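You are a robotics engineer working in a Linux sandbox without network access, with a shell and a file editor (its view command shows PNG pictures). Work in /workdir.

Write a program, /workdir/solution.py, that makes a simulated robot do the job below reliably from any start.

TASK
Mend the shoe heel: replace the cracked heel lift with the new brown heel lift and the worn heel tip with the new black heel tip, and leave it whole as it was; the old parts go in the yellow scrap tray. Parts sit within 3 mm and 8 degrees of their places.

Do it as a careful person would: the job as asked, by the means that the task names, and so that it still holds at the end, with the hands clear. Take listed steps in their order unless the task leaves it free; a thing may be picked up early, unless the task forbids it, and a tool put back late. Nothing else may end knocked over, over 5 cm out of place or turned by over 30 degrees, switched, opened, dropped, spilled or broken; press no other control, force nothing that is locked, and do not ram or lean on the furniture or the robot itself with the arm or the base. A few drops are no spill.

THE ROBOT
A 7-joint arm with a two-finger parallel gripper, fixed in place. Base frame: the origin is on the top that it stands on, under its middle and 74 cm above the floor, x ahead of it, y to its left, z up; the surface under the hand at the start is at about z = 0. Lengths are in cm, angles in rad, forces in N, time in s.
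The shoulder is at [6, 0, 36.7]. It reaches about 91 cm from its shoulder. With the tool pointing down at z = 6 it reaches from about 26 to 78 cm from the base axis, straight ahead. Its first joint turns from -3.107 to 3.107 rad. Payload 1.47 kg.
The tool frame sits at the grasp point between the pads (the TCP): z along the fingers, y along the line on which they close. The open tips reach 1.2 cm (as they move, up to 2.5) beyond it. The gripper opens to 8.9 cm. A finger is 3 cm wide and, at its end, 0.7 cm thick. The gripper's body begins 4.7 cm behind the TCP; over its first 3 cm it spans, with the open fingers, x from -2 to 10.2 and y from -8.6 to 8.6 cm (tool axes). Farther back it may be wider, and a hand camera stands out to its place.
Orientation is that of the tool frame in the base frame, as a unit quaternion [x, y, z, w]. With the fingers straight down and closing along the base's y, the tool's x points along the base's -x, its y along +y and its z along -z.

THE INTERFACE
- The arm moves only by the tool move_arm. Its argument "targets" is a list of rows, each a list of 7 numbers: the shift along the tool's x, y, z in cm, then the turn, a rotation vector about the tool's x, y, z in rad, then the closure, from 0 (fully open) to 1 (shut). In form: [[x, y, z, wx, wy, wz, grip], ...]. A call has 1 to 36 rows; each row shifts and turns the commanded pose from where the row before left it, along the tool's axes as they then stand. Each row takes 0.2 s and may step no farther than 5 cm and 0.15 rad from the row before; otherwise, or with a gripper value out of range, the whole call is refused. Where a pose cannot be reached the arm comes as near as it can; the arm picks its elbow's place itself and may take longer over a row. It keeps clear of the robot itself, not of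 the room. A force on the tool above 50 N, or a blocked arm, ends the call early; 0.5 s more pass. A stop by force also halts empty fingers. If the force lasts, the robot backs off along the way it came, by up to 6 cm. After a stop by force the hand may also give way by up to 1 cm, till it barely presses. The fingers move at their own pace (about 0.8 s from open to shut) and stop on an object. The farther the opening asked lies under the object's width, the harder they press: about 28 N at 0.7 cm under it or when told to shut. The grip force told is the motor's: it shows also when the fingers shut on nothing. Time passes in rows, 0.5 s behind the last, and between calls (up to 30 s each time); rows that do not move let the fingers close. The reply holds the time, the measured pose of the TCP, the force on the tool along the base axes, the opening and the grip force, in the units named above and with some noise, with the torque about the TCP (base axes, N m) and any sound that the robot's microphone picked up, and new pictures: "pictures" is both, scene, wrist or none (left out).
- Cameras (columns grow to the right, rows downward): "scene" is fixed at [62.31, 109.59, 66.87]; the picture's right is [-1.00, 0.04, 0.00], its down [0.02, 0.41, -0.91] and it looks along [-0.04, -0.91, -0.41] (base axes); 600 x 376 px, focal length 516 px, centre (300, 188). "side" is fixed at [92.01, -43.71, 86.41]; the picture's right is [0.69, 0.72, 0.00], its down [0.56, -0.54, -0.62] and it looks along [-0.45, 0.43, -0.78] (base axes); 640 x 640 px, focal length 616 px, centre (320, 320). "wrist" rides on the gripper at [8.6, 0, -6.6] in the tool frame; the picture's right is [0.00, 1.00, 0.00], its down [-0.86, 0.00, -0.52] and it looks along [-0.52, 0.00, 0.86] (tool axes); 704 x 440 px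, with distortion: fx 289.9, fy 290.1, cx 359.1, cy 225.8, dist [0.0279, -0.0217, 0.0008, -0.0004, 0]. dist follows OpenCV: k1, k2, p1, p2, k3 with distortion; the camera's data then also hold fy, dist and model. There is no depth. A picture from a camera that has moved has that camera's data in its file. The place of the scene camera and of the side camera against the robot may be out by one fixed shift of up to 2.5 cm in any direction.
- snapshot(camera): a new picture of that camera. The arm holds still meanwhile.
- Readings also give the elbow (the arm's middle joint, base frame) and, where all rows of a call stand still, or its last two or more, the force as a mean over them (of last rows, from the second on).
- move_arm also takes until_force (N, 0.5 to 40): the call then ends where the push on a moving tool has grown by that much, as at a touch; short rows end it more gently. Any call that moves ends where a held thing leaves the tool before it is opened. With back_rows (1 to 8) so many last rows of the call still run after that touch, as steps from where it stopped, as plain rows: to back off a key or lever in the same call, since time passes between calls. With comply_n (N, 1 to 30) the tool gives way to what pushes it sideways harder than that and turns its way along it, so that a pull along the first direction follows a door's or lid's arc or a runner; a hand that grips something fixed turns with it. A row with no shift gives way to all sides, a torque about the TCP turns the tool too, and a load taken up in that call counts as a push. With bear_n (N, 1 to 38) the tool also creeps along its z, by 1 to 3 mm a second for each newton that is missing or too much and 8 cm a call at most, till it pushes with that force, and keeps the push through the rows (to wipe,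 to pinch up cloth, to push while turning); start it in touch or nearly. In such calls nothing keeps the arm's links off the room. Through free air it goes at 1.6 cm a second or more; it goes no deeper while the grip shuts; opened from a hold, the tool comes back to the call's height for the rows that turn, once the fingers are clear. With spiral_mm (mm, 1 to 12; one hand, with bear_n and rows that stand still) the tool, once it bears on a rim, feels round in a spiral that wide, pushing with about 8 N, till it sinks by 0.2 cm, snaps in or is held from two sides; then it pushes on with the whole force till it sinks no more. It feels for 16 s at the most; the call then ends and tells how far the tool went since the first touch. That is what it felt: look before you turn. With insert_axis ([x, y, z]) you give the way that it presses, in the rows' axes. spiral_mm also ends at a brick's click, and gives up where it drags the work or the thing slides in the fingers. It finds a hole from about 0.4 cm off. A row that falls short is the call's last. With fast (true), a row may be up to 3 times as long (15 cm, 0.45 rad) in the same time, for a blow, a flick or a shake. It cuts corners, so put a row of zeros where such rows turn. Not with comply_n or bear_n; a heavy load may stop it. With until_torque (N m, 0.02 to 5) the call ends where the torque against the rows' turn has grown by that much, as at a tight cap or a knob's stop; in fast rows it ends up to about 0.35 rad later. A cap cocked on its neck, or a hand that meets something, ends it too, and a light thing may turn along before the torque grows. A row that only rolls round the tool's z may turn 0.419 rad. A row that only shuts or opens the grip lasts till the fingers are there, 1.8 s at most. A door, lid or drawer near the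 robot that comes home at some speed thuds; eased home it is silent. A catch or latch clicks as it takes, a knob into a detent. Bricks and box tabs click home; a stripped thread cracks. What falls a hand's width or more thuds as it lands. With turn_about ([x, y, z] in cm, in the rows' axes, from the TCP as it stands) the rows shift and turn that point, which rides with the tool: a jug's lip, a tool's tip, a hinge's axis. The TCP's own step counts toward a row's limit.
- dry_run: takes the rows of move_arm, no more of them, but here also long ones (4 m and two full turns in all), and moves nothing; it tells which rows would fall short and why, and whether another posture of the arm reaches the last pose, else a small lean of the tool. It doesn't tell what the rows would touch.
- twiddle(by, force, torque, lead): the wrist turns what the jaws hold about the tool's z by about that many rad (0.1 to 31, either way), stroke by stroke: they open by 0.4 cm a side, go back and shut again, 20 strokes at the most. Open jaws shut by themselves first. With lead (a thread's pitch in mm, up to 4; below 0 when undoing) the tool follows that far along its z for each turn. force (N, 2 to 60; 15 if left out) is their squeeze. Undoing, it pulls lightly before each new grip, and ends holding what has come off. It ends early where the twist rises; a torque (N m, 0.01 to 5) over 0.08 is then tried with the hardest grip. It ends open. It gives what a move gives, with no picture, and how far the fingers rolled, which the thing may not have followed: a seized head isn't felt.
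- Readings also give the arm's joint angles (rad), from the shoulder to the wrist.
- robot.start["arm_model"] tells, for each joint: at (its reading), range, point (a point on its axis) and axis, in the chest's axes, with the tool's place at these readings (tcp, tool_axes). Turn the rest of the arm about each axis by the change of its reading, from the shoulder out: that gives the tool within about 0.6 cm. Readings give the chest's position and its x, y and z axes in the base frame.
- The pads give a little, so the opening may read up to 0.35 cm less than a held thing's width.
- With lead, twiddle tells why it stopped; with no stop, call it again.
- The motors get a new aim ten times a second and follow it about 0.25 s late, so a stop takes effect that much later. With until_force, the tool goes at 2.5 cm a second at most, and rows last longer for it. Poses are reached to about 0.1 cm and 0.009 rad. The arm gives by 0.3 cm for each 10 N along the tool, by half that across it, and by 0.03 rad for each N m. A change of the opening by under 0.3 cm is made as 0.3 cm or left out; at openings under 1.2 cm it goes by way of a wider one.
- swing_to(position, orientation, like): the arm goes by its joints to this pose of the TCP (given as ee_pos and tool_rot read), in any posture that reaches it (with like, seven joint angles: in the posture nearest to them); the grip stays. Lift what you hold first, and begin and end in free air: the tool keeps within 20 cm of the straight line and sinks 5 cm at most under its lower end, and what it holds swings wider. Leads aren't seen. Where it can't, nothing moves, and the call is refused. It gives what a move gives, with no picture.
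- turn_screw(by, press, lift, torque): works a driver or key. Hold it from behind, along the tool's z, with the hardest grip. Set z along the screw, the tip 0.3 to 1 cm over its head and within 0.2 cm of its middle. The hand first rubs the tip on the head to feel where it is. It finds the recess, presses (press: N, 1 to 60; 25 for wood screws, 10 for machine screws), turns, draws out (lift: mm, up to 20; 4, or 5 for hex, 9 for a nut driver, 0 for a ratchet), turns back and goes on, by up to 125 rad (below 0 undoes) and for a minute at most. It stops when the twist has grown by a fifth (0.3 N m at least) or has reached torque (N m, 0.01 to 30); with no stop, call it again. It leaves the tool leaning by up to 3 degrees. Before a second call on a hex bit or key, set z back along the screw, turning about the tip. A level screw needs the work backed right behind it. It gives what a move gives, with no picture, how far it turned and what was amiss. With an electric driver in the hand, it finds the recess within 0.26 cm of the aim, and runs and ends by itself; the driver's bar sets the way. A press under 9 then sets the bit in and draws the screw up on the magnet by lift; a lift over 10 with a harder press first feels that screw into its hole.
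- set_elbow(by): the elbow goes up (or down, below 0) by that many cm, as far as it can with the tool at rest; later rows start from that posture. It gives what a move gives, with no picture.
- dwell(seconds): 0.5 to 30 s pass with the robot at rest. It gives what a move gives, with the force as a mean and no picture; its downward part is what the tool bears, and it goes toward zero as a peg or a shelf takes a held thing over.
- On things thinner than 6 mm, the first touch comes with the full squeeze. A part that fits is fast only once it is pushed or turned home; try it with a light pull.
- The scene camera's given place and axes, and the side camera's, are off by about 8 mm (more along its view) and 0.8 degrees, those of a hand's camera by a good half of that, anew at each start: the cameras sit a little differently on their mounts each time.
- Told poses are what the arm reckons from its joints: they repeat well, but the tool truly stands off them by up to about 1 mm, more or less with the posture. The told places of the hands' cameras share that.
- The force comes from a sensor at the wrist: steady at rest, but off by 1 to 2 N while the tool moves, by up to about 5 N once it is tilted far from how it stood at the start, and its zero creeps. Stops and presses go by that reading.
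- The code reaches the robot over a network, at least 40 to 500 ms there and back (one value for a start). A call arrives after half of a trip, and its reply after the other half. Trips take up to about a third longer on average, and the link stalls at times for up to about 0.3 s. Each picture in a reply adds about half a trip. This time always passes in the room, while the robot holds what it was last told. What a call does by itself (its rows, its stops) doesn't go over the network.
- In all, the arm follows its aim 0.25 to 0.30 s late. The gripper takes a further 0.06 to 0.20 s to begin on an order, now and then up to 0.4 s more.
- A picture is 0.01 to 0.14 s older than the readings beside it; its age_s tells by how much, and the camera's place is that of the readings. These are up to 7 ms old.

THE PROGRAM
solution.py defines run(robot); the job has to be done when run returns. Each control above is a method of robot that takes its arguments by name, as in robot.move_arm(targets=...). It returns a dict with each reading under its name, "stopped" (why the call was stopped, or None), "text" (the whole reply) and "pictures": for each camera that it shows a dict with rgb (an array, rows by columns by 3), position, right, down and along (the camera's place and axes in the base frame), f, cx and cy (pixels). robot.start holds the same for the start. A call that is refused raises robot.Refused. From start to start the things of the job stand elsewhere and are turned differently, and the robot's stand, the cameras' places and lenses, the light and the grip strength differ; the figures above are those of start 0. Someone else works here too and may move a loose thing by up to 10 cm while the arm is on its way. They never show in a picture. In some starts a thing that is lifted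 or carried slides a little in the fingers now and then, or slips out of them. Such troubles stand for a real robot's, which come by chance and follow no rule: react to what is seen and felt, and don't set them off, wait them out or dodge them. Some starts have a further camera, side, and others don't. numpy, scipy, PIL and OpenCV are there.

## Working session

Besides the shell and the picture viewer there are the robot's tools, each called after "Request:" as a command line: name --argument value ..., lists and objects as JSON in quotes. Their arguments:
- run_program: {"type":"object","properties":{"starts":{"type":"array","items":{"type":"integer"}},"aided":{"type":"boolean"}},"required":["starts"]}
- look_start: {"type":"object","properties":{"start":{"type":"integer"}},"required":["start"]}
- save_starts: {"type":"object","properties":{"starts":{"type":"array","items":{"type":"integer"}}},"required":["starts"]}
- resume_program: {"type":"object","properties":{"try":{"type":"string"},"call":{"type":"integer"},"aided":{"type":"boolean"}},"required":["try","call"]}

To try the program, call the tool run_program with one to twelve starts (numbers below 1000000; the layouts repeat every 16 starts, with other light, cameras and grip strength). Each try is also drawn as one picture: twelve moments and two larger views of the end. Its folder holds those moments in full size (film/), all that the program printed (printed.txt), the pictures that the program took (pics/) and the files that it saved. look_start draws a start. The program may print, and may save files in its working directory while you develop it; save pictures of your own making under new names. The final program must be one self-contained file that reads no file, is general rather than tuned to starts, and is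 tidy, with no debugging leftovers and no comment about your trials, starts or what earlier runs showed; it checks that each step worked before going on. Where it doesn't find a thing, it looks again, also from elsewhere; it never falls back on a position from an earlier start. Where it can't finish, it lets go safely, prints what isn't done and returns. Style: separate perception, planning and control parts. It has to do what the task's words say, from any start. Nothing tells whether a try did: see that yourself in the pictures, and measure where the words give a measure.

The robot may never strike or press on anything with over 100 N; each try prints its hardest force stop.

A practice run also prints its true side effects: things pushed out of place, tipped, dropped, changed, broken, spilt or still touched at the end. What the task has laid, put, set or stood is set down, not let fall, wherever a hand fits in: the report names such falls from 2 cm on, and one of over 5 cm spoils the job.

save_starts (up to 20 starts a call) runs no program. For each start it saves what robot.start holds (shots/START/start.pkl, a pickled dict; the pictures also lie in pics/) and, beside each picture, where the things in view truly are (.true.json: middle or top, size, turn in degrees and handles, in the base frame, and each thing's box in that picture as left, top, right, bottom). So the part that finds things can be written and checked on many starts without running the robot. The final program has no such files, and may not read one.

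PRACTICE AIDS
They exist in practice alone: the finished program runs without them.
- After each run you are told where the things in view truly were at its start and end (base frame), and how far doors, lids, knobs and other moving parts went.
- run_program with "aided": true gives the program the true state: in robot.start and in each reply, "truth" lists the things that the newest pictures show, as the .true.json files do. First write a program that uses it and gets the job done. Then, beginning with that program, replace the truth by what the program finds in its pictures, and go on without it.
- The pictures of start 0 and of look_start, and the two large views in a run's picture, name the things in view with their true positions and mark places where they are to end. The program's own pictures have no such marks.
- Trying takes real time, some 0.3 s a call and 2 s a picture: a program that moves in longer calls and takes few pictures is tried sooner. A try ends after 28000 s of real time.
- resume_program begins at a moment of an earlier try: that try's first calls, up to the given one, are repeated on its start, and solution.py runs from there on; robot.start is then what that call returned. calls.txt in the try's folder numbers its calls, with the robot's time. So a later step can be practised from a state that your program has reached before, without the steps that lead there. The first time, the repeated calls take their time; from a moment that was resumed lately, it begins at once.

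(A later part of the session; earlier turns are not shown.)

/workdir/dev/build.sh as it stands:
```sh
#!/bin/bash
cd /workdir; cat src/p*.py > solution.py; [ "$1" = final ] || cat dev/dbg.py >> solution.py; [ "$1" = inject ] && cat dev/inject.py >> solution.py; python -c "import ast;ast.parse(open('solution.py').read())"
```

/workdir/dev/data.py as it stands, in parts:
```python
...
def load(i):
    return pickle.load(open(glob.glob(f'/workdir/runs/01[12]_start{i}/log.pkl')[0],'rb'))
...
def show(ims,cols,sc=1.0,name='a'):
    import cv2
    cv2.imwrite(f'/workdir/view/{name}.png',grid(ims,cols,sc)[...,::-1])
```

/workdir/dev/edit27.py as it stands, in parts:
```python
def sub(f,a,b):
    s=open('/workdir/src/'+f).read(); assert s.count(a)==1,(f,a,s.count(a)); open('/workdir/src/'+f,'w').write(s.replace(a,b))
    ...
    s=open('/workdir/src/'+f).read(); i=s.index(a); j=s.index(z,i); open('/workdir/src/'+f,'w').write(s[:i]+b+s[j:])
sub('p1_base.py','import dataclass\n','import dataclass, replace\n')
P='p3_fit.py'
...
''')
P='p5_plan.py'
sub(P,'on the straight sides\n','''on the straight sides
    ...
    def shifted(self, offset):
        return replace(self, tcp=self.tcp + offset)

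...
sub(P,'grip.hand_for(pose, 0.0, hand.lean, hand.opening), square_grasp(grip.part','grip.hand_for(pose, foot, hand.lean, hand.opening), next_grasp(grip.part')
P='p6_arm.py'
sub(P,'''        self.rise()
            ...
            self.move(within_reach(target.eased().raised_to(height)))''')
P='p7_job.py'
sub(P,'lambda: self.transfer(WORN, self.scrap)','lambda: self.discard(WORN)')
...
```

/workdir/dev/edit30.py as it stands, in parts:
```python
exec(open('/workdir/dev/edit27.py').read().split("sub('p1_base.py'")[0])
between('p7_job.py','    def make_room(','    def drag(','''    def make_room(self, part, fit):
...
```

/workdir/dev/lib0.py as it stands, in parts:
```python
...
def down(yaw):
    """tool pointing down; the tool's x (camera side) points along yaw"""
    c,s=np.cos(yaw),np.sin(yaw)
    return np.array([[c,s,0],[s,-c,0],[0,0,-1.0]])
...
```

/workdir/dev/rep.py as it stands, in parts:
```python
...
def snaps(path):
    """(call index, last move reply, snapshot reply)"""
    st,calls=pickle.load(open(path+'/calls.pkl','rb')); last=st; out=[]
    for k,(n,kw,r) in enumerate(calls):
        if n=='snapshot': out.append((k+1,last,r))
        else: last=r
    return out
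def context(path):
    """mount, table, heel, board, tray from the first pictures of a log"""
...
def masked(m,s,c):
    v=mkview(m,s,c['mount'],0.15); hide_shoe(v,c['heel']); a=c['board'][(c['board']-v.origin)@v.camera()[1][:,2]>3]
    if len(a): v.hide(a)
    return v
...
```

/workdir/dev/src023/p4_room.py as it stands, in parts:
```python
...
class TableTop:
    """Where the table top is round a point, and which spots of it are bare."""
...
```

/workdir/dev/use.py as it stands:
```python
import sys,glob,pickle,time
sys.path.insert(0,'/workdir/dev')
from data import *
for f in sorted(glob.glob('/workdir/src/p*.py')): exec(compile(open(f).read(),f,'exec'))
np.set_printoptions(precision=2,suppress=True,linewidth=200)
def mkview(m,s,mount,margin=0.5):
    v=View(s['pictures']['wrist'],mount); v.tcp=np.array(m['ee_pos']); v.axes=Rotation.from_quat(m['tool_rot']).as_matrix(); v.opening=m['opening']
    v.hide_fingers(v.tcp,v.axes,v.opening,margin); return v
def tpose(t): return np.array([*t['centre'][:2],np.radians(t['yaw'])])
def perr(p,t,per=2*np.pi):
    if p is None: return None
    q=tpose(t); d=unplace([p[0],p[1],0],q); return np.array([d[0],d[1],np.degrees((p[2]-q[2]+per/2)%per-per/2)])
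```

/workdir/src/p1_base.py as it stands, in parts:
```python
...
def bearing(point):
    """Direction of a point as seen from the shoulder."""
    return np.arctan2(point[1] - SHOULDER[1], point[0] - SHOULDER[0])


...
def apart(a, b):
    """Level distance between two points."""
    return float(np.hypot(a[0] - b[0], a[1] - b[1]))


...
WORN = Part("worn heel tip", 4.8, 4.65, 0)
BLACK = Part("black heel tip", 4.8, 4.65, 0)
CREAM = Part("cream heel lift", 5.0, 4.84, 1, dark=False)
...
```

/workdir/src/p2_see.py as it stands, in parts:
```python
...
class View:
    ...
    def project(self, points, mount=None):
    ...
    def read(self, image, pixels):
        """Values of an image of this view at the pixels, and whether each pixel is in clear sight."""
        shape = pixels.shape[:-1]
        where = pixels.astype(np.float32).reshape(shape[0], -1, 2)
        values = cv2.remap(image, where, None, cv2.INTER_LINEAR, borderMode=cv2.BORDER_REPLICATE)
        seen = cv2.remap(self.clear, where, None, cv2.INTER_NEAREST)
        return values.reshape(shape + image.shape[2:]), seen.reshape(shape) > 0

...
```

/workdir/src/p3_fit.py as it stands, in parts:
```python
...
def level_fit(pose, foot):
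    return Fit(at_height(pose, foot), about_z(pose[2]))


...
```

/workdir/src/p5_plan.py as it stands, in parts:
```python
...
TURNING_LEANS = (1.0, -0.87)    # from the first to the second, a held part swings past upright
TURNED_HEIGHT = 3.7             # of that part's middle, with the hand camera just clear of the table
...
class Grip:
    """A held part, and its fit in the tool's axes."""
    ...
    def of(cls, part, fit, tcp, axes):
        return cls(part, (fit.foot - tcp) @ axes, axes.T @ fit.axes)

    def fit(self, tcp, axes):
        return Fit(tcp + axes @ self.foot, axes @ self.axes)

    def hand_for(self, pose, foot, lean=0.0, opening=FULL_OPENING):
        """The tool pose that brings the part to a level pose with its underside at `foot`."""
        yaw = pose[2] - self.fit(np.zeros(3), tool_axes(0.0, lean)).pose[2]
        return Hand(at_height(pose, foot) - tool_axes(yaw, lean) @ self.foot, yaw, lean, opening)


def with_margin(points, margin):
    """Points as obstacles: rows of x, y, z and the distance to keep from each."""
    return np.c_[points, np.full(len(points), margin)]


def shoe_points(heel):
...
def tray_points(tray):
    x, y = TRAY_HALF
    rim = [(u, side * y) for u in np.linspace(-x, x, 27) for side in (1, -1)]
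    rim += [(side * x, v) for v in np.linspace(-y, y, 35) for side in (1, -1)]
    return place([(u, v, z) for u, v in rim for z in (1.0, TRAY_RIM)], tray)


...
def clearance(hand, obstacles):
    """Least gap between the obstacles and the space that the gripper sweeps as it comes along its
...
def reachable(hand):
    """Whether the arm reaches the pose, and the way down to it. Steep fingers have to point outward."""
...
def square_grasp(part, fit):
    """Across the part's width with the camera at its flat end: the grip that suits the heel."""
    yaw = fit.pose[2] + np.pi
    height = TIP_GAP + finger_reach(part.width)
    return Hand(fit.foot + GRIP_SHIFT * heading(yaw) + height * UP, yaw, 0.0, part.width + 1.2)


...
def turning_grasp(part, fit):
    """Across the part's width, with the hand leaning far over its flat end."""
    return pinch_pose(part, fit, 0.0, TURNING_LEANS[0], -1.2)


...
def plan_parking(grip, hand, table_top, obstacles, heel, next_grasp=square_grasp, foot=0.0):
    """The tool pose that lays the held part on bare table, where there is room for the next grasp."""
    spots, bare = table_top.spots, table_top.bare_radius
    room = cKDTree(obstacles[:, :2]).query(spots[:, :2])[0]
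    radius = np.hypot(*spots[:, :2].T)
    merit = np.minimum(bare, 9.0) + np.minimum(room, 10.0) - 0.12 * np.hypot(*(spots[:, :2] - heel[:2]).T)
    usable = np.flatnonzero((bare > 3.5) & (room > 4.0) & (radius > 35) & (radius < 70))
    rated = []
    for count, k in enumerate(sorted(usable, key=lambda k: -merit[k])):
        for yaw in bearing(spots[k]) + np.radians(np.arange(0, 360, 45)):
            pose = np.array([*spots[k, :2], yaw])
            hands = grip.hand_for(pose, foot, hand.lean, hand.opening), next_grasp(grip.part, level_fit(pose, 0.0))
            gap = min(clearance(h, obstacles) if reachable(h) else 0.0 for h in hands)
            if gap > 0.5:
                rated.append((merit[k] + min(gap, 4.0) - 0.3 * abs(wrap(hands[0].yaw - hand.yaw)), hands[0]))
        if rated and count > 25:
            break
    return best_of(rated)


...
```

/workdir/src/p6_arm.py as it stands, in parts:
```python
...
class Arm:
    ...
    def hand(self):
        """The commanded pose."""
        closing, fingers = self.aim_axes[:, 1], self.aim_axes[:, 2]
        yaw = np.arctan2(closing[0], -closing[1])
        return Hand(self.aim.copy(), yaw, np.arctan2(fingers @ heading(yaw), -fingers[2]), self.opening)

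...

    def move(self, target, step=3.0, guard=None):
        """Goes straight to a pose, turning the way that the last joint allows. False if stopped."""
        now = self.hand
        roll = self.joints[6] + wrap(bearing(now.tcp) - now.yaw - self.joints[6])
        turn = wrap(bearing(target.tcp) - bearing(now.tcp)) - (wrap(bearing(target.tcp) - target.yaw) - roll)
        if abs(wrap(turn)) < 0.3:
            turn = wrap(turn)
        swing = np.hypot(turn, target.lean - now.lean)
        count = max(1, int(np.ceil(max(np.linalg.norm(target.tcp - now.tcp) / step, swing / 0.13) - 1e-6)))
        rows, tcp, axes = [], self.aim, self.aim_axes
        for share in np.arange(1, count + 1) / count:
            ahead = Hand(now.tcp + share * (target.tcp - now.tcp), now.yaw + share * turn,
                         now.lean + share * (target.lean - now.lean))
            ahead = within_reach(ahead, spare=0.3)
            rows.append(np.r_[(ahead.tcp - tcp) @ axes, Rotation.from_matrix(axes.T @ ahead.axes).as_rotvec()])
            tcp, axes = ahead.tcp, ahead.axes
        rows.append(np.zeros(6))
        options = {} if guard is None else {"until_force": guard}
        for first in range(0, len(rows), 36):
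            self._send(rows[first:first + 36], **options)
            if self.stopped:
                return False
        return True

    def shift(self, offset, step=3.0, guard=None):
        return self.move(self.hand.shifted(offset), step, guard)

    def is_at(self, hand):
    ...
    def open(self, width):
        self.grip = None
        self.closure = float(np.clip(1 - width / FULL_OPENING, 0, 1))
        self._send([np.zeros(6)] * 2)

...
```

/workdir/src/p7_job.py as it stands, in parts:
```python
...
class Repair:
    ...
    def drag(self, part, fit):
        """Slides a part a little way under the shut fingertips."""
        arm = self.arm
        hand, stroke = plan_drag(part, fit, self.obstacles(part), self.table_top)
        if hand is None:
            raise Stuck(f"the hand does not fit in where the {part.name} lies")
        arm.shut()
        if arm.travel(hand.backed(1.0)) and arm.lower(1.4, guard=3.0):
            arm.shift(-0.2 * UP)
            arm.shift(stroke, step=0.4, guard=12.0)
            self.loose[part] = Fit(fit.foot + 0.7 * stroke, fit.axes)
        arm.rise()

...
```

```bash
cd /workdir && sed -n '/Dropped/,$p' runs/029_start425/notes.txt | grep -v "^\[[0-9 t]*\]      *find_near.*s0.00 v0.00" | cut -c1-200 | head -64; cd dev; python - <<'E'
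from rep import *
ims=[]
for path,P,part in (('/workdir/runs/029_start425',[54.4,-17,1.2],WORN),('/workdir/runs/029_start424',[26.1,-24.4,2.8],CREAM)):
    c=context(path); out=[]
    for k,m,s in snaps(path):
        T=[t for t in s['truth'] if t['name']==part.name and apart(t['centre'],P)<1.5 and t['centre'][2]<4]
        if T:
            v=masked(m,s,c); p=v.project(np.array(P)).astype(int)
            if 50<p[0]<650 and 50<p[1]<390: out.append((k,T[0]['centre'],T[0]['tilt'],cv2.copyMakeBorder(v.rgb,120,120,120,120,0)[p[1]:p[1]+240,p[0]:p[0]+240]))
    out=out[:4] if part is WORN else [out[0]]+out[len(out)//2:][:3]
    for o in out: print(o[:3]); ims.append(o[3])
show(ims,4,1.5,'a')
E
```

```text
[40 t86]    look_in_tray raised Dropped()
[40 t86]   scrap raised Dropped()
[41 t91]   pick_up  worn False
[41 t91]    locate  worn
[44 t97]     find_parts -> {}
[46 t101]     find_parts -> {cracked:Fit([ 54.57 -16.86   0.  ] -90.4 s0.67 v0.96)}
[48 t108]     find_parts -> {cracked:Fit([ 54.55 -16.81   0.  ] -96.6 s0.74 v0.90)}
[48 t108]     sees_propped  worn [ 52.76 -26.07   0.  ] 9.00
[55 t124]      find_propped -> Fit([ 54.54 -16.9    0.59] -93.8 s0.74 v0.99)
[55 t124]     sees_propped -> True
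[55 t124]     sees_propped  worn [ 54.54 -16.9    0.59] 1.50
[62 t146]      find_propped -> Fit([ 54.57 -16.92   0.61] -92.9 s0.76 v0.94)
[62 t146]     sees_propped -> True
[62 t146]    locate -> Fit([ 54.57 -16.92   0.61] -92.9 s0.76 v0.94)
[62 t146]    plan_pinch -> None
[62 t146]    make_room  worn Fit([ 54.57 -16.92   0.61] -92.9 s0.76 v0.94)
[62 t146]     drag  worn Fit([ 54.57 -16.92   0.61] -92.9 s0.76 v0.94)
[62 t146]      plan_drag -> (Hand([ 54.48 -17.81   4.09] 240 -25), [-3.86 -1.04  0.  ])
[66 t164]      lower -> True tcp [54.25, -18.36, 4.07] F [-0.6, 0.3, 1.6]
[69 t171]    locate  worn
[72 t175]     find_parts -> {cracked:Fit([ 54.54 -16.92   0.  ] -95.3 s0.58 v1.00)}
[74 t180]     find_parts -> {cracked:Fit([ 54.47 -16.95   0.  ] -90.9 s0.69 v0.89)}
[76 t187]     find_parts -> {brown:Fit([57.12 -1.11  0.  ] 164.5 s1.00 v1.00), cracked:Fit([ 54.6  -16.88   0.  ] -97.7 s0.70 v0.85)}
[76 t187]     sees_propped  worn [ 51.87 -17.65   0.61] 9.00
[83 t203]      find_propped -> Fit([ 54.58 -16.94   0.55] -92.9 s0.77 v0.95)
[83 t203]     sees_propped -> True
[83 t203]     sees_propped  worn [ 54.58 -16.94   0.55] 1.50
[90 t225]      find_propped -> Fit([ 54.58 -16.95   0.66] -92.9 s0.75 v0.94)
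[90 t225]     sees_propped -> True
[90 t225]    locate -> Fit([ 54.58 -16.95   0.66] -92.9 s0.75 v0.94)
[90 t225]    plan_pinch -> None
[90 t225]    make_room  worn Fit([ 54.58 -16.95   0.66] -92.9 s0.75 v0.94)
[90 t225]     drag  worn Fit([ 54.58 -16.95   0.66] -92.9 s0.75 v0.94)
[90 t225]      plan_drag -> (Hand([ 54.46 -17.85   4.11] 240 -25), [-3.86 -1.04  0.  ])
[94 t243]      lower -> True tcp [54.25, -18.42, 4.05] F [-0.5, 0.1, 1.3]
[97 t251]    locate  worn
[100 t255]     find_parts -> {cracked:Fit([ 54.48 -16.96   0.  ] -92.7 s0.58 v1.00)}
[102 t259]     find_parts -> {cracked:Fit([ 54.44 -17.03   0.  ] -89.7 s0.62 v0.90)}
[104 t266]     find_parts -> {brown:Fit([57.11 -1.07  0.  ] 164.3 s1.00 v1.00), cracked:Fit([ 54.55 -16.87   0.  ] -96.9 s0.71 v0.86)}
[104 t266]     sees_propped  worn [ 51.87 -17.67   0.66] 9.00
[111 t282]      find_propped -> Fit([ 54.54 -17.     0.52] -92.1 s0.81 v0.96)
[111 t282]     sees_propped -> True
[111 t282]     sees_propped  worn [ 54.54 -17.     0.52] 1.50
[118 t305]      find_propped -> Fit([ 54.53 -17.     0.6 ] -92.4 s0.74 v0.94)
[118 t305]     sees_propped -> True
[118 t305]    locate -> Fit([ 54.53 -17.     0.6 ] -92.4 s0.74 v0.94)
[118 t305]    plan_pinch -> None
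[118 t305]    make_room  worn Fit([ 54.53 -17.     0.6 ] -92.4 s0.74 v0.94)
[118 t305]     drag  worn Fit([ 54.53 -17.     0.6 ] -92.4 s0.74 v0.94)
[118 t305]      plan_drag -> (Hand([ 54.44 -17.89   4.09] 240 -25), [-3.86 -1.04  0.  ])
[122 t322]      lower -> True tcp [54.28, -18.35, 4.07] F [-0.8, 0.5, 1.6]
[125 t329]    locate  worn
[128 t333]     find_parts -> {cracked:Fit([ 54.5  -16.98   0.  ] -95.9 s0.64 v1.00)}
[130 t337]     find_parts -> {cracked:Fit([ 54.45 -17.     0.  ] -89.4 s0.68 v0.90)}
[132 t344]     find_parts -> {brown:Fit([57.13 -1.07  0.  ] 164.3 s1.00 v1.00), cracked:Fit([ 54.57 -16.92   0.  ] -97.3 s0.75 v0.88)}
[132 t344]     sees_propped  worn [ 51.82 -17.72   0.6 ] 9.00
[139 t362]      unwind -> None
[141 t366]      find_propped -> Fit([ 54.54 -17.01   0.56] -92.3 s0.78 v0.95)
[141 t366]     sees_propped -> True
[141 t366]     sees_propped  worn [ 54.54 -17.01   0.56] 1.50
[148 t388]      find_propped -> Fit([ 54.54 -17.01   0.6 ] -92.0 s0.77 v0.94)
[148 t388]     sees_propped -> True
[148 t388]    locate -> Fit([ 54.54 -17.01   0.6 ] -92.0 s0.77 v0.94)
[148 t388]    plan_pinch -> None
(44, [54.4, -17.0, 1.2], 161)
(46, [54.4, -17.0, 1.2], 161)
(48, [54.4, -17.0, 1.2], 161)
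(50, [54.4, -17.0, 1.2], 161)
(153, [26.3, -24.9, 2.1], 148)
(252, [26.5, -24.4, 2.2], 143)
(260, [26.1, -24.4, 2.8], 90)
(262, [26.1, -24.4, 2.8], 90)
```

View /workdir/view/a.png

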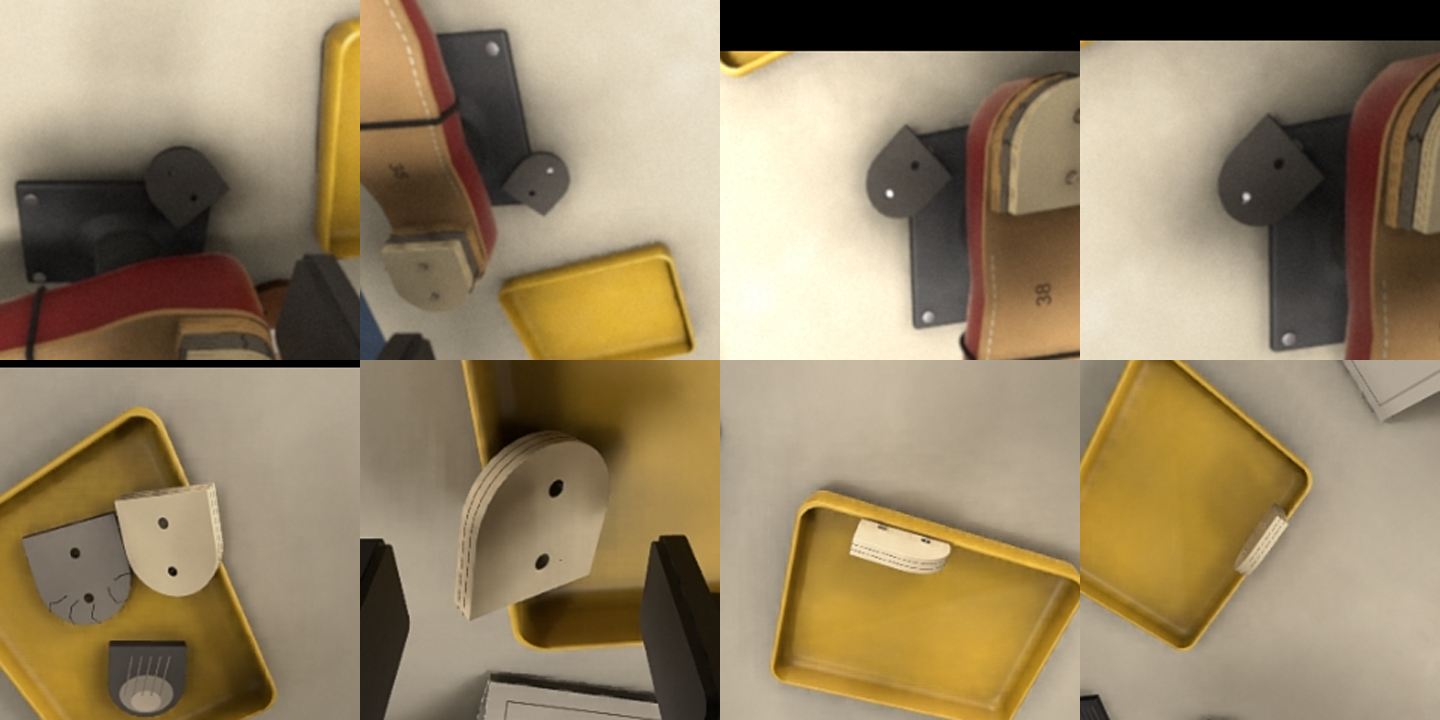

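```bash
cd /workdir && python - <<'E'
import pickle,numpy as np
st,calls=pickle.load(open('runs/029_start425/calls.pkl','rb'))
for k in list(range(63,70))+list(range(92,97)):
    n,kw,r=calls[k]
    print(k+1,n,len(kw.get('targets',[])),{a:b for a,b in kw.items() if a!='targets'},r.get('time'),r.get('ee_pos'),r.get('wrist_force'),(r.get('stopped') or '')[:70])
E
sed -n '/Dropped/,$p' runs/029_start424/notes.txt | grep -v "^\[[0-9 t]*\]      *find_near.*s0.00 v0.00" | grep "cream\|plan_pinch\|drag" | cut -c1-200 | head -40
```

```text
64 move_arm 11 {} 152.8 [51.02, -23.87, 18.93] [-0.5, 0.2, 0.7] 
65 move_arm 32 {'until_force': 7.0} 160.1 [54.25, -18.33, 5.18] [-0.3, -0.1, 0.8] 
66 move_arm 15 {'until_force': 3.0} 163.9 [54.25, -18.36, 4.07] [-0.6, 0.3, 1.6] stopped in row 14: the force on the tool changed by as much as was ask
67 move_arm 2 {} 165.2 [54.29, -18.41, 4.04] [-1.8, -1.0, 4.6] 
68 move_arm 11 {'until_force': 12.0} 168.3 [50.4, -19.28, 3.86] [0.2, -0.1, 0.5] 
69 move_arm 10 {} 171.3 [46.91, -25.44, 18.94] [-0.4, 0.1, 0.7] 
70 move_arm 2 {} 173.4 [46.91, -25.44, 18.91] [-0.3, 0.2, 0.7] 
93 move_arm 32 {'until_force': 7.0} 239.5 [54.23, -18.44, 5.17] [-0.4, 0.2, 0.9] 
94 move_arm 15 {'until_force': 3.0} 243.4 [54.25, -18.42, 4.05] [-0.5, 0.1, 1.3] stopped in row 15: the force on the tool changed by as much as was ask
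95 move_arm 2 {} 244.7 [54.27, -18.46, 4.02] [-1.3, 0.4, 4.5] 
96 move_arm 11 {'until_force': 12.0} 247.8 [50.39, -19.51, 3.83] [-0.3, 0.4, 0.8] 
97 move_arm 10 {} 250.8 [46.88, -25.58, 19.01] [-0.6, 0.2, 0.6] 
[150 t340]  pick_up  cream True
[150 t340]   locate  cream
[153 t345]    find_parts -> {cream:Fit([ 26.62 -24.76   0.4 ] -8.4 s0.49 v1.00), worn:Fit([ 33.09 -29.35   0.4 ] -26.3 s0.93 v1.00), cracked:Fit([ 25.87 -29.72   0.4 ] -11.6 s0.93 v1.00)}
[153 t345]    sees_propped  cream [ 26.62 -24.76   0.4 ] 1.50
[159 t365]   plan_pinch -> None
[159 t365]   make_room  cream Fit([ 26.62 -24.76   0.4 ] -8.4 s0.49 v1.00)
[159 t365]    plan_pinch -> Hand([ 33.09 -29.35   2.92] -26 0)
[159 t365]    plan_pinch -> None
[179 t427]   locate  cream
[185 t447]    find_parts -> {cracked:Fit([ 25.99 -29.74   0.4 ] -11.8 s0.94 v1.00), cream:Fit([ 26.57 -24.9    0.4 ] -13.4 s0.62 v1.00)}
[187 t455]    sees_propped  cream [ 26.57 -24.9    0.4 ] 1.50
[193 t470]   plan_pinch -> None
[193 t470]   make_room  cream Fit([ 26.57 -24.9    0.4 ] -13.4 s0.62 v1.00)
[193 t470]    plan_pinch -> Hand([ 26.12 -28.79   3.29] 78 -30)
[204 t497]      plan_pinch -> Hand([ 26.06 -28.8    3.29] 78 -30)
[235 t579]   locate  cream
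[240 t595]    find_parts -> {cream:Fit([ 26.9  -24.29   0.  ] -13.8 s0.60 v1.00)}
[242 t603]    sees_propped  cream [ 26.9  -24.29   0.  ] 1.50
[248 t618]   plan_pinch -> Hand([ 26.5  -24.06   3.72] -2 0)
[248 t618]   pinch  cream Fit([ 26.5  -24.19   1.8 ] -11.6 s0.56 v1.00) Hand([ 26.5  -24.06   3.72] -2 0)
[252 t631]    find_near -> Fit([ 26.37 -24.47   1.71] -13.0 s0.40 v1.00) cream exp Fit([ 26.5  -24.19   1.8 ] -11.6 s0.56 v1.00) truth [26.5, -24.4, 2.2] -12.0 143
[256 t644]   locate  cream
[264 t667]    sees_propped  cream [ 26.5  -24.19   1.8 ] 9.00
[270 t680]    sees_propped  cream [ 29.52 -29.6    1.62] 9.00
[326 t806]   locate raised Stuck('the cream heel lift is not to be found')
[326 t806]  pick_up raised Stuck('the cream heel lift is not to be found')
[326 t806] transfer raised Stuck('the cream heel lift is not to be found')
```

```bash
cd /workdir && cat > dev/edit31.py <<'E'
exec(open('/workdir/dev/edit27.py').read().split("sub('p1_base.py'")[0])
sub('p6_arm.py','''    def move(self, target, step=3.0, guard=None):
        """Goes straight to a pose, turning the way that the last joint allows. False if stopped."""''',
'''    def move(self, target, step=3.0, guard=None, **options):
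        """Goes straight to a pose, turning the way that the last joint allows. False if stopped, as by
        a push that grows by `guard`."""''')
sub('p6_arm.py','''        options = {} if guard is None else {"until_force": guard}
''','''        if guard is not None:
            options["until_force"] = guard
''')
sub('p6_arm.py','''    def shift(self, offset, step=3.0, guard=None):
        return self.move(self.hand.shifted(offset), step, guard)
''','''    def shift(self, offset, **options):
        return self.move(self.hand.shifted(offset), **options)
''')
sub('p7_job.py','''        """Slides a part a little way under the shut fingertips."""''','''        """Slides a part a little way under the shut fingertips, which follow a propped part down."""''')
sub('p7_job.py','''            arm.shift(stroke, step=0.4, guard=12.0)
''','''            arm.shift(stroke, **({"step": 0.15, "bear_n": 9.0} if fit.propped else {"step": 0.4, "guard": 12.0}))
''')
E
python dev/edit31.py && grep -n "shift(" src/*.py && dev/build.sh inject
```

```text
src/p6_arm.py:89:    def shift(self, offset, **options):
src/p6_arm.py:138:        return not self.shift(-distance * UP, step=0.1, guard=guard)
src/p6_arm.py:176:            finished = self.shift(aside + sign * (0.2 if load < limit - 8 else 0.1) * UP)
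src/p7_job.py:302:            arm.shift(-0.2 * UP)
src/p7_job.py:303:            arm.shift(stroke, **({"step": 0.15, "bear_n": 9.0} if fit.propped else {"step": 0.4, "guard": 12.0}))
src/p7_job.py:325:            arm.shift((floor + TIP_GAP - arm.hand.tip_height(hand.opening - 1.1)) * UP)
```

Request:
run_program --starts '[425,433,434,435,436,437]' --aided true

```text
start 425: the program ran to its end; ended at 1367 s after 531 calls; force stops 0; side effects: none; picture: runs/030_start425/film.png
truly, at the start (base frame, cm): beige heel lift middle [57.2, -12.0, 10.1], turned 135.0 degrees; brown heel lift middle [57.1, -1.1, 0.5], turned 165.0 degrees; cream heel lift middle [57.2, -12.0, 11.9], turned 135.0 degrees; black heel tip middle [45.3, 10.8, 0.5], turned -1.0 degrees; cracked heel lift middle [57.2, -12.0, 11.0], turned 135.0 degrees; worn heel tip middle [57.2, -12.0, 12.8], turned 135.0 degrees; heel scrap top [41.2, -8.6, 0.4], turned 147.0 degrees; yellow scrap tray middle [41.2, -8.6, 1.3], turned 147.0 degrees
truly, at the end (base frame, cm): beige heel lift middle [57.3, -11.9, 10.1], turned 135.0 degrees; brown heel lift middle [57.2, -12.0, 11.0], turned 135.0 degrees; cream heel lift middle [57.3, -12.0, 11.9], turned 135.0 degrees; black heel tip middle [65.4, -4.7, 0.5], turned -51.0 degrees; cracked heel lift middle [40.2, -10.9, 0.9], turned 42.0 degrees; worn heel tip middle [43.5, -5.6, 0.9], turned 13.0 degrees; heel scrap top [41.2, -8.6, 0.4], turned 147.0 degrees; yellow scrap tray middle [41.2, -8.6, 1.3], turned 147.0 degrees
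DROP t86 table -> ([48.0, -21.3, 0.5], 0)
The worn heel tip slipped out of the fingers.
DROP t406 tray -> ([40.2, -3.9, 1.6], 18)
The cream heel lift slipped out of the fingers.
DROP t594 table -> ([53.1, -34.5, 0.5], 180)
The black heel tip slipped out of the fingers.
Stopped: the black heel tip could not be gripped. Not done: fit the black heel tip and press it home; check the heel and the tray.
calls 522 time 1367.0

start 433: the program ran to its end; ended at 576 s after 267 calls; force stops 0; side effects: none; picture: runs/030_start433/film.png
truly, at the start (base frame, cm): beige heel lift middle [64.3, -12.0, 10.1], turned 135.0 degrees; brown heel lift middle [54.4, -4.0, 0.5], turned -142.0 degrees; cream heel lift middle [64.3, -12.0, 11.9], turned 135.0 degrees; black heel tip middle [44.0, -3.2, 0.5], turned 158.0 degrees; cracked heel lift middle [64.3, -12.0, 11.0], turned 135.0 degrees; worn heel tip middle [64.3, -12.0, 12.8], turned 135.0 degrees; heel scrap top [51.5, -24.6, 0.4], turned 108.0 degrees
truly, at the end (base frame, cm): beige heel lift middle [64.3, -12.0, 10.1], turned 135.0 degrees; brown heel lift middle [64.3, -12.0, 11.0], turned 135.0 degrees; cream heel lift middle [64.3, -11.9, 11.9], turned 135.0 degrees; black heel tip middle [64.3, -12.0, 12.8], turned 135.0 degrees; cracked heel lift middle [48.3, -25.4, 0.9], turned 34.0 degrees; worn heel tip middle [55.1, -23.1, 0.9], turned 48.0 degrees; heel scrap top [51.5, -24.6, 0.4], turned 108.0 degrees; yellow scrap tray middle [51.5, -24.6, 1.3], turned 108.0 degrees; leaflet middle [29.8, -36.9, 13.3], turned 138.0 degrees
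DROP t284 tray -> ([49.3, -24.9, 1.8], 0)
The cream heel lift slipped out of the fingers.
DROP t480 table -> ([39.0, -7.1, 0.5], 0)
The black heel tip slipped out of the fingers.
The heel is mended.
calls 261 time 575.7

start 434: the program ran to its end; ended at 611 s after 284 calls; force stops 0; side effects: none; picture: runs/030_start434/film.png
truly, at the start (base frame, cm): beige heel lift middle [67.8, -1.3, 10.1], turned 135.0 degrees; brown heel lift middle [64.7, -15.0, 0.5], turned -101.0 degrees; cream heel lift middle [67.8, -1.3, 11.9], turned 135.0 degrees; black heel tip middle [56.0, 20.8, 0.5], turned -16.0 degrees; cracked heel lift middle [67.8, -1.3, 11.0], turned 135.0 degrees; worn heel tip middle [67.8, -1.4, 12.8], turned 135.0 degrees; heel scrap top [58.7, 1.7, 0.4], turned 134.0 degrees; yellow scrap tray middle [58.7, 1.7, 1.3], turned 134.0 degrees
truly, at the end (base frame, cm): beige heel lift middle [67.8, -1.3, 10.1], turned 135.0 degrees; brown heel lift middle [67.9, -1.3, 11.0], turned 135.0 degrees; cream heel lift middle [67.8, -1.4, 11.9], turned 135.0 degrees; black heel tip middle [67.8, -1.4, 12.8], turned 135.0 degrees; cracked heel lift middle [61.4, 4.1, 0.9], turned -46.0 degrees; worn heel tip middle [56.2, -1.0, 0.9], turned 28.0 degrees; heel scrap top [58.7, 1.7, 0.4], turned 134.0 degrees; yellow scrap tray middle [58.7, 1.7, 1.3], turned 134.0 degrees; leaflet middle [53.3, -33.4, 13.3], turned 137.0 degrees
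DROP t238 tray -> ([63.5, 1.4, 1.6], 163)
The brown heel lift slipped out of the fingers.
DROP t496 table -> ([44.6, 10.0, 0.5], 0)
The black heel tip slipped out of the fingers.
The heel is mended.
calls 278 time 610.8

start 435: the program ran to its end; ended at 1032 s after 388 calls; force stops 0; side effects: none; picture: runs/030_start435/film.png
truly, at the start (base frame, cm): beige heel lift middle [64.3, -4.9, 10.1], turned 135.0 degrees; brown heel lift middle [58.3, -11.6, 0.5], turned 93.0 degrees; cream heel lift middle [64.3, -4.9, 11.9], turned 135.0 degrees; black heel tip middle [57.7, 12.2, 0.5], turned 74.0 degrees; cracked heel lift middle [64.3, -4.9, 11.0], turned 135.0 degrees; worn heel tip middle [64.3, -4.9, 12.8], turned 135.0 degrees; heel scrap top [48.7, -0.2, 0.4], turned 126.0 degrees
truly, at the end (base frame, cm): beige heel lift middle [64.3, -4.9, 10.1], turned 134.0 degrees; brown heel lift middle [64.4, -4.9, 11.0], turned 135.0 degrees; cream heel lift middle [64.3, -4.9, 11.9], turned 136.0 degrees; black heel tip middle [64.3, -4.9, 12.8], turned 135.0 degrees; cracked heel lift middle [52.1, 1.7, 0.9], turned 22.0 degrees; worn heel tip middle [46.2, -2.5, 0.9], turned 21.0 degrees; heel scrap top [48.7, -0.2, 0.4], turned 126.0 degrees; yellow scrap tray middle [48.7, -0.2, 1.3], turned 126.0 degrees; leaflet middle [46.5, -38.5, 13.3], turned 144.0 degrees
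DROP t90 table -> ([37.9, 20.2, 0.5], 0)
The worn heel tip slipped out of the fingers.
DROP t449 tray -> ([46.9, -6.0, 1.5], 14)
The cream heel lift slipped out of the fingers.
The heel is mended.
calls 382 time 1032.2

start 436: the program ran to its end; ended at 816 s after 320 calls; force stops 0; side effects: none; picture: runs/030_start436/film.png
truly, at the start (base frame, cm): beige heel lift middle [67.8, -1.3, 10.1], turned 135.0 degrees; brown heel lift middle [61.6, 13.3, 0.5], turned 98.0 degrees; cream heel lift middle [67.8, -1.3, 11.9], turned 135.0 degrees; black heel tip middle [52.3, 23.2, 0.5], turned 94.0 degrees; cracked heel lift middle [67.8, -1.3, 11.0], turned 135.0 degrees; worn heel tip middle [67.8, -1.4, 12.8], turned 135.0 degrees; heel scrap top [51.0, 1.0, 0.4], turned 119.0 degrees
truly, at the end (base frame, cm): beige heel lift middle [67.9, -1.3, 10.1], turned 135.0 degrees; brown heel lift middle [67.9, -1.3, 11.0], turned 135.0 degrees; cream heel lift middle [67.8, -1.3, 11.9], turned 135.0 degrees; black heel tip middle [67.8, -1.4, 12.8], turned 136.0 degrees; cracked heel lift middle [48.2, -0.9, 0.9], turned -120.0 degrees; worn heel tip middle [54.5, 2.8, 0.9], turned -165.0 degrees; heel scrap top [51.0, 0.9, 0.4], turned 120.0 degrees; yellow scrap tray middle [51.0, 0.9, 1.3], turned 120.0 degrees; leaflet middle [42.4, -24.5, 13.3], turned 127.0 degrees
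DROP t88 table -> ([30.1, 10.0, 0.5], 180)
The worn heel tip slipped out of the fingers.
DROP t372 tray -> ([52.2, -1.5, 1.5], 11)
The cream heel lift slipped out of the fingers.
DROP t570 table -> ([55.7, -14.5, 0.5], 180)
The black heel tip slipped out of the fingers.
The heel is mended.
calls 311 time 815.4

start 437: the program ran to its end; ended at 721 s after 296 calls; force stops 0; side effects: heel new tip on the floor; picture: runs/030_start437/film.png
truly, at the start (base frame, cm): beige heel lift middle [64.3, -4.9, 10.1], turned 135.0 degrees; brown heel lift middle [59.8, 10.3, 0.5], turned -12.0 degrees; cream heel lift middle [64.3, -4.9, 11.9], turned 135.0 degrees; black heel tip middle [68.6, 1.9, 0.5], turned 6.0 degrees; cracked heel lift middle [64.3, -4.9, 11.0], turned 135.0 degrees; worn heel tip middle [64.3, -4.9, 12.8], turned 135.0 degrees; heel scrap top [50.6, -2.4, 0.4], turned 139.0 degrees
truly, at the end (base frame, cm): beige heel lift middle [64.3, -4.9, 10.1], turned 135.0 degrees; brown heel lift middle [64.3, -4.9, 11.0], turned 135.0 degrees; cream heel lift middle [64.4, -4.9, 11.9], turned 135.0 degrees; black heel tip middle [101.2, 1.5, -73.1], turned -49.0 degrees; cracked heel lift middle [48.5, -5.3, 0.9], turned 35.0 degrees; worn heel tip middle [53.3, 0.2, 0.9], turned 19.0 degrees; heel scrap top [50.6, -2.4, 0.4], turned 139.0 degrees; leaflet middle [38.9, -32.2, 13.3], turned 118.0 degrees; yellow scrap tray middle [50.6, -2.4, 1.3], turned 139.0 degrees
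DROP t84 table -> ([41.6, 14.4, 0.5], 0)
The worn heel tip slipped out of the fingers.
DROP t380 tray -> ([51.7, -2.4, 1.8], 0)
The cream heel lift slipped out of the fingers.
DROP t547 table -> ([101.2, 1.5, -73.1], 168)
The black heel tip slipped out of the fingers.
Stopped: the black heel tip is not to be found. Not done: fit the black heel tip and press it home; check the heel and the tray.
calls 287 time 720.2
```

```bash
cd /workdir && sed -n '/fit_tip/,$p' runs/030_start425/notes.txt | grep -v "^\[[0-9 t]*\]      *find_near.*s0.00 v0.00" | cut -c1-210 | head -90
```

```text
[215 t550] fit_tip 
[215 t550]  transfer  black seat
[215 t550]   pick_up  black True
[215 t550]    locate  black
[218 t558]     find_parts -> {black:Fit([45.29 10.84  0.  ] -1.3 s0.91 v1.00)}
[218 t558]    locate -> Fit([45.29 10.84  0.  ] -1.3 s0.91 v1.00)
[219 t558]    shows_holes -> False
[219 t558]    pinch  black Fit([45.29 10.84  0.  ] -1.3 s0.91 v1.00) Hand([44.59 10.86  2.52] 179 0)
[223 t570]     find_near -> Fit([45.35 10.76  0.  ] -1.2 s1.00 v1.00) black exp Fit([45.29 10.84  0.  ] -1.3 s0.91 v1.00) truth [45.3, 10.8, 0.5] -1.0 0
[225 t576]     lower -> True tcp [44.68, 10.68, 2.12] F [-1.0, 0.0, 1.8]
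[229 t584]    pinch -> True
[229 t584]   pick_up -> True
[229 t584]   seat  black
[232 t594]   seat raised Dropped()
[233 t599]   pick_up  black True
[233 t599]    locate  black
[237 t611]     find_parts -> {black:Fit([ 53.07 -34.54   0.  ] -44.0 s1.00 v1.00)}
[237 t611]    locate -> Fit([ 53.07 -34.54   0.  ] -44.0 s1.00 v1.00)
[238 t611]    shows_holes -> True
[238 t611]    plan_pinch -> Hand([ 53.41 -34.18   2.51] 46 0)
[238 t611]    pinch  black Fit([ 53.07 -34.54   0.  ] -44.0 s1.00 v1.00) Hand([ 53.41 -34.18   2.51] 46 0)
[244 t632]     find_near -> Fit([ 53.07 -34.47   0.  ] -43.7 s1.00 v1.00) black exp Fit([ 53.07 -34.54   0.  ] -44.0 s1.00 v1.00) truth [53.1, -34.5, 0.5] -44.0 180
[246 t638]     lower -> True tcp [53.44, -34.0, 2.16] F [-1.4, 0.1, 1.7]
[250 t646]    pinch -> True
[250 t646]    park  black turning_grasp
[250 t646]     plan_parking -> Hand([65.63 -4.1   2.53] 400 -0)
[250 t646]     set_down  Hand([65.63 -4.1   2.53] 400 -0) 0.00
[255 t666]      lower -> True tcp [65.67, -4.12, 2.53] F [-0.7, 0.3, 1.4]
[258 t672]     set_down -> True
[258 t672]    park -> True
[258 t672]    locate  black
[261 t675]     find_parts -> {black:Fit([65.24 -4.49  0.  ] -50.2 s0.98 v1.00)}
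[261 t675]    locate -> Fit([65.24 -4.49  0.  ] -50.2 s0.98 v1.00)
[262 t675]    shows_holes -> True
[262 t675]    pinch  black Fit([65.24 -4.49  0.  ] -50.2 s0.98 v1.00) Hand([63.77 -2.72  2.69] -50 57)
[267 t691]     find_near -> Fit([65.15 -4.43  0.  ] -49.9 s0.77 v1.00) black exp Fit([65.24 -4.49  0.  ] -50.2 s0.98 v1.00) truth [65.1, -4.5, 0.5] -51.0 180
[269 t697]     lower -> True tcp [63.85, -2.69, 2.44] F [-1.0, 0.2, 1.5]
[273 t705]    pinch -> True
[273 t705]    turn_over  black
[273 t705]     plan_parking -> None
[273 t705]    turn_over -> False
[273 t705]    park  black turning_grasp
[273 t705]     plan_parking -> Hand([63.84 -2.87  2.67] 310 57)
[273 t705]     set_down  Hand([63.84 -2.87  2.67] 310 57) 0.00
[278 t724]      lower -> True tcp [63.81, -2.87, 2.86] F [-0.5, -0.1, 0.7]
[281 t730]     set_down -> True
[281 t730]    park -> True
[281 t730]    locate  black
[285 t738]     find_parts -> {black:Fit([65.57 -4.69  0.  ] -49.0 s0.96 v1.00)}
[285 t738]    locate -> Fit([65.57 -4.69  0.  ] -49.0 s0.96 v1.00)
[286 t738]    shows_holes -> True
[286 t738]    pinch  black Fit([65.57 -4.69  0.  ] -49.0 s0.96 v1.00) Hand([64.06 -2.95  2.69] -49 57)
[291 t755]     find_near -> Fit([65.49 -4.67  0.  ] -49.2 s0.73 v1.00) black exp Fit([65.57 -4.69  0.  ] -49.0 s0.96 v1.00) truth [65.5, -4.7, 0.5] -50.0 180
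[293 t760]     lower -> True tcp [64.18, -2.97, 2.45] F [-0.6, 0.3, 1.2]
[297 t769]    pinch -> True
[297 t769]    turn_over  black
[297 t769]     plan_parking -> None
[297 t769]    turn_over -> False
[297 t769]    park  black turning_grasp
[297 t769]     plan_parking -> Hand([63.83 -2.89  2.67] 311 57)
[297 t769]     set_down  Hand([63.83 -2.89  2.67] 311 57) 0.00
[302 t788]      lower -> True tcp [63.82, -2.94, 2.8] F [-1.3, 0.1, 1.8]
[305 t794]     set_down -> True
[305 t794]    park -> True
[305 t794]    locate  black
[309 t802]     find_parts -> {black:Fit([65.41 -4.58  0.  ] -49.9 s0.96 v1.00)}
[309 t802]    locate -> Fit([65.41 -4.58  0.  ] -49.9 s0.96 v1.00)
[310 t802]    shows_holes -> True
[310 t802]    pinch  black Fit([65.41 -4.58  0.  ] -49.9 s0.96 v1.00) Hand([63.92 -2.82  2.69] -50 57)
[315 t818]     find_near -> Fit([65.3  -4.56  0.  ] -49.9 s0.71 v1.00) black exp Fit([65.41 -4.58  0.  ] -49.9 s0.96 v1.00) truth [65.3, -4.6, 0.5] -50.0 180
[317 t824]     lower -> True tcp [63.96, -2.91, 2.44] F [-0.6, 0.1, 1.5]
[321 t832]    pinch -> True
[321 t832]    turn_over  black
[321 t832]     plan_parking -> None
[321 t832]    turn_over -> False
[321 t832]    park  black turning_grasp
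[321 t832]     plan_parking -> Hand([63.85 -2.9   2.68] 310 57)
[321 t832]     set_down  Hand([63.85 -2.9   2.68] 310 57) 0.00
[326 t851]      lower -> True tcp [63.87, -2.93, 2.67] F [-1.0, 0.1, 1.4]
[329 t857]     set_down -> True
[329 t857]    park -> True
[329 t857]    locate  black
[333 t865]     find_parts -> {black:Fit([65.44 -4.59  0.  ] -50.1 s0.91 v1.00)}
[333 t865]    locate -> Fit([65.44 -4.59  0.  ] -50.1 s0.91 v1.00)
[334 t865]    shows_holes -> True
[334 t865]    pinch  black Fit([65.44 -4.59  0.  ] -50.1 s0.91 v1.00) Hand([63.96 -2.83  2.69] -50 57)
[339 t882]     find_near -> Fit([65.37 -4.57  0.  ] -50.1 s0.70 v1.00) black exp Fit([65.44 -4.59  0.  ] -50.1 s0.91 v1.00) truth [65.4, -4.6, 0.5] -51.0 180
[341 t887]     lower -> True tcp [64.02, -2.88, 2.43] F [-1.2, 0.4, 1.7]
[345 t896]    pinch -> True
[345 t896]    turn_over  black
```

```bash
cd /workdir/dev && cat > t27.py <<'E'
from rep import *
path='/workdir/runs/030_start425'
class Halt(Exception): pass
orig=plan_parking
def spy(grip,hand,table_top,obstacles,heel,next_grasp=square_grasp,foot=0.0):
    if foot>0: pickle.dump((grip.foot,grip.axes,hand.tcp,hand.yaw,hand.lean,hand.opening,table_top.spots,table_top.bare_radius,obstacles,heel),open('park.pkl','wb')); raise Halt
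    return orig(grip,hand,table_top,obstacles,heel,next_grasp,foot)
if not os.path.exists('park.pkl'):
    c=context(path); st,calls=pickle.load(open(path+'/calls.pkl','rb'))
    V=[masked(m,s,c) for k,m,s in snaps(path)[:4]]; tt=TableTop(V,c['table'],c['tray'])
    obs=np.concatenate([with_margin(shoe_points(c['heel']),0.2),with_margin(tray_points(c['tray']),0.4),with_margin(c['board'],1.5)])
    pickle.dump((tt.spots,tt.bare_radius,obs,c['heel']),open('park.pkl','wb'))
spots,bare,obs,heel=pickle.load(open('park.pkl','rb'))
fit=level_fit([65.24,-4.49,np.radians(-50)],0); h=turning_grasp(BLACK,fit); grip=Grip.of(BLACK,fit,h.tcp,h.axes)
room=cKDTree(obs[:,:2]).query(spots[:,:2])[0]; radius=np.hypot(*spots[:,:2].T)
us=np.flatnonzero((bare>3.5)&(room>4)&(radius>35)&(radius<76)); print(len(us))
for k in us:
    ok=[]
    for d in range(0,360,15):
        pose=np.array([*spots[k,:2],bearing(spots[k])+np.radians(d)])
        a=grip.hand_for(pose,TURNED_HEIGHT,TURNING_LEANS[1],4.4); b=square_grasp(BLACK,level_fit(pose,0))
        if reachable(a) and clearance(a,obs)>0.5: ok.append((d,round(clearance(a,obs),1),bool(reachable(b) and clearance(b,obs)>0.5)))
    if ok: print(spots[k,:2],round(radius[k]),bare[k].round(1),ok)
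print(spots[us][:,:2].round().astype(int).tolist())
E
python t27.py
```

```text
68
[ 55.26 -32.58] 64 4.3 [(330, 1.3, True)]
[ 57.26 -32.58] 66 4.8 [(330, 0.9, True), (345, 1.3, True)]
[ 59.26 -32.58] 68 5.4 [(345, 2.0, True)]
[ 61.26 -32.58] 69 5.9 [(345, 0.6, False)]
[ 57.26 -30.58] 65 6.8 [(345, 0.6, True)]
[ 59.26 -30.58] 67 7.3 [(345, 1.0, False)]
[ 47.26 -28.58] 55 4.2 [(330, 0.5, False)]
[ 45.26 -26.58] 52 4.4 [(315, 1.2, False), (330, 0.9, False)]
[ 47.26 -26.58] 54 5.6 [(330, 1.7, False)]
[ 49.26 -26.58] 56 6.9 [(330, 0.7, True)]
[ 45.26 -24.58] 52 5.7 [(315, 1.8, True), (330, 1.4, True)]
[ 47.26 -24.58] 53 7.0 [(315, 1.2, True), (330, 2.4, True)]
[ 49.26 -24.58] 55 8.4 [(330, 1.8, True)]
[ 51.26 -24.58] 57 8.4 [(330, 0.5, True), (345, 1.2, True)]
[ 45.26 -22.58] 51 4.2 [(315, 0.6, True)]
[ 47.26 -22.58] 52 5.7 [(315, 1.1, True), (330, 1.5, True), (345, 0.7, True)]
[ 49.26 -22.58] 54 7.3 [(315, 0.8, True), (330, 2.4, True), (345, 1.6, True)]
[ 51.26 -22.58] 56 7.0 [(330, 1.0, True), (345, 2.4, True)]
[ 53.26 -22.58] 58 5.6 [(345, 1.2, False)]
[ 47.26 -20.58] 52 4.6 [(330, 0.6, True)]
[ 49.26 -20.58] 53 6.1 [(315, 0.5, True), (330, 1.6, True), (345, 1.0, True)]
[ 51.26 -20.58] 55 5.6 [(330, 0.9, False), (345, 2.1, False)]
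[ 53.26 -20.58] 57 4.2 [(345, 1.4, False)]
[ 49.26 -18.58] 53 5.1 [(315, 0.6, False), (330, 0.8, False)]
[ 51.26 -18.58] 55 4.2 [(330, 1.6, False), (345, 1.4, False)]
[69.26 -8.58] 70 4.2 [(300, 4.0, True), (315, 1.8, False)]
[67.26 -6.58] 68 3.9 [(300, 4.4, True), (315, 2.6, False)]
[65.26 -4.58] 65 4.2 [(315, 3.8, False), (330, 2.2, False)]
[51.26  1.42] 51 3.8 [(315, 2.0, True), (330, 1.2, False), (345, 0.7, False)]
[[65, -37], [61, -35], [63, -35], [65, -35], [53, -33], [55, -33], [57, -33], [59, -33], [61, -33], [63, -33], [51, -31], [53, -31], [55, -31], [57, -31], [59, -31], [61, -31], [63, -31], [65, -31], [47, -29], [49, -29], [51, -29], [53, -29], [55, -29], [57, -29], [59, -29], [61, -29], [45, -27], [47, -27], [49, -27], [51, -27], [53, -27], [55, -27], [57, -27], [59, -27], [43, -25], [45, -25], [47, -25], [49, -25], [51, -25], [53, -25], [55, -25], [57, -25], [45, -23], [47, -23], [49, -23], [51, -23], [53, -23], [55, -23], [47, -21], [49, -21], [51, -21], [53, -21], [49, -19], [51, -19], [49, -17], [69, -9], [67, -7], [65, -5], [51, 1], [35, 3], [29, 19], [33, 19], [31, 21], [33, 21], [33, 23], [35, 23], [33, 25], [33, 27]]
```

```bash
cd /workdir && cat > dev/edit32.py <<'E'
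exec(open('/workdir/dev/edit27.py').read().split("sub('p1_base.py'")[0])
sub('p5_plan.py','np.radians(np.arange(0, 360, 45)):','np.radians(np.arange(0, 360, 15 if hand.steep else 45)):')
E
python dev/edit32.py && dev/build.sh inject && python -m pyflakes solution.py 2>&1 | head; grep -n "transfer\|pinch -> \|Dropped\|plan_pinch\|make_room\|locate ->" runs/030_start435/notes.txt | cut -c1-150 | sed -n 18,75p
```

```text
python3.13: No module named pyflakes
129:[179 t484]   locate -> Fit([46.93 -6.14  1.18] 124.1 s0.77 v1.00)
130:[179 t484]   plan_pinch -> None
131:[179 t484]   make_room  cream Fit([46.93 -6.14  1.18] 124.1 s0.77 v1.00)
132:[179 t484]    plan_pinch -> Hand([51.59  1.44  2.82] 241 0)
133:[179 t484]    plan_pinch -> None
134:[179 t484]    transfer  worn park
138:[182 t495]      locate -> Fit([51.74  1.41  0.4 ] -9.6 s1.00 v1.00)
139:[182 t495]      plan_pinch -> Hand([51.51  1.54  2.82] 240 0)
143:[193 t528]      pinch -> True
159:[210 t577]   locate -> Fit([46.96 -6.16  1.14] 124.8 s0.77 v1.00)
160:[210 t577]   plan_pinch -> None
161:[210 t577]   make_room  cream Fit([46.96 -6.16  1.14] 124.8 s0.77 v1.00)
162:[210 t577]    plan_pinch -> Hand([45.86 -2.19  2.84] 111 0)
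163:[210 t577]    transfer  cracked park
173:[219 t603]      locate -> Fit([46.03 -2.6   0.4 ] 20.8 s0.81 v1.00)
174:[219 t603]      plan_pinch -> Hand([45.85 -2.14  2.84] 111 0)
178:[229 t634]      pinch -> True
188:[239 t666]   locate -> Fit([46.74 -5.89  0.4 ] 125.5 s1.00 v1.00)
189:[239 t666]   plan_pinch -> None
190:[239 t666]   make_room  cream Fit([46.74 -5.89  0.4 ] 125.5 s1.00 v1.00)
196:[249 t701]   locate -> Fit([48.63 -4.83  0.4 ] 125.2 s0.99 v1.00)
200:[259 t729]   pinch -> True
215:[271 t754]  transfer  black seat
219:[274 t761]    locate -> Fit([57.54 12.15  0.  ] 73.3 s1.00 v1.00)
224:[285 t792]    pinch -> True
259:[326 t867]  locate -> Fit([34.67  9.63  0.  ] 63.5 s0.92 v1.00)
261:[326 t867]   transfer  cracked scrap
265:[329 t871]     locate -> Fit([34.67  9.64  0.  ] 63.6 s0.93 v1.00)
269:[340 t904]     pinch -> True
286:[356 t959]  locate -> Fit([44.56 17.61  0.  ] -21.4 s0.98 v1.00)
288:[356 t959]   transfer  worn scrap
292:[359 t962]     locate -> Fit([44.59 17.6   0.  ] -21.4 s0.98 v1.00)
296:[369 t987]     pinch -> True
```

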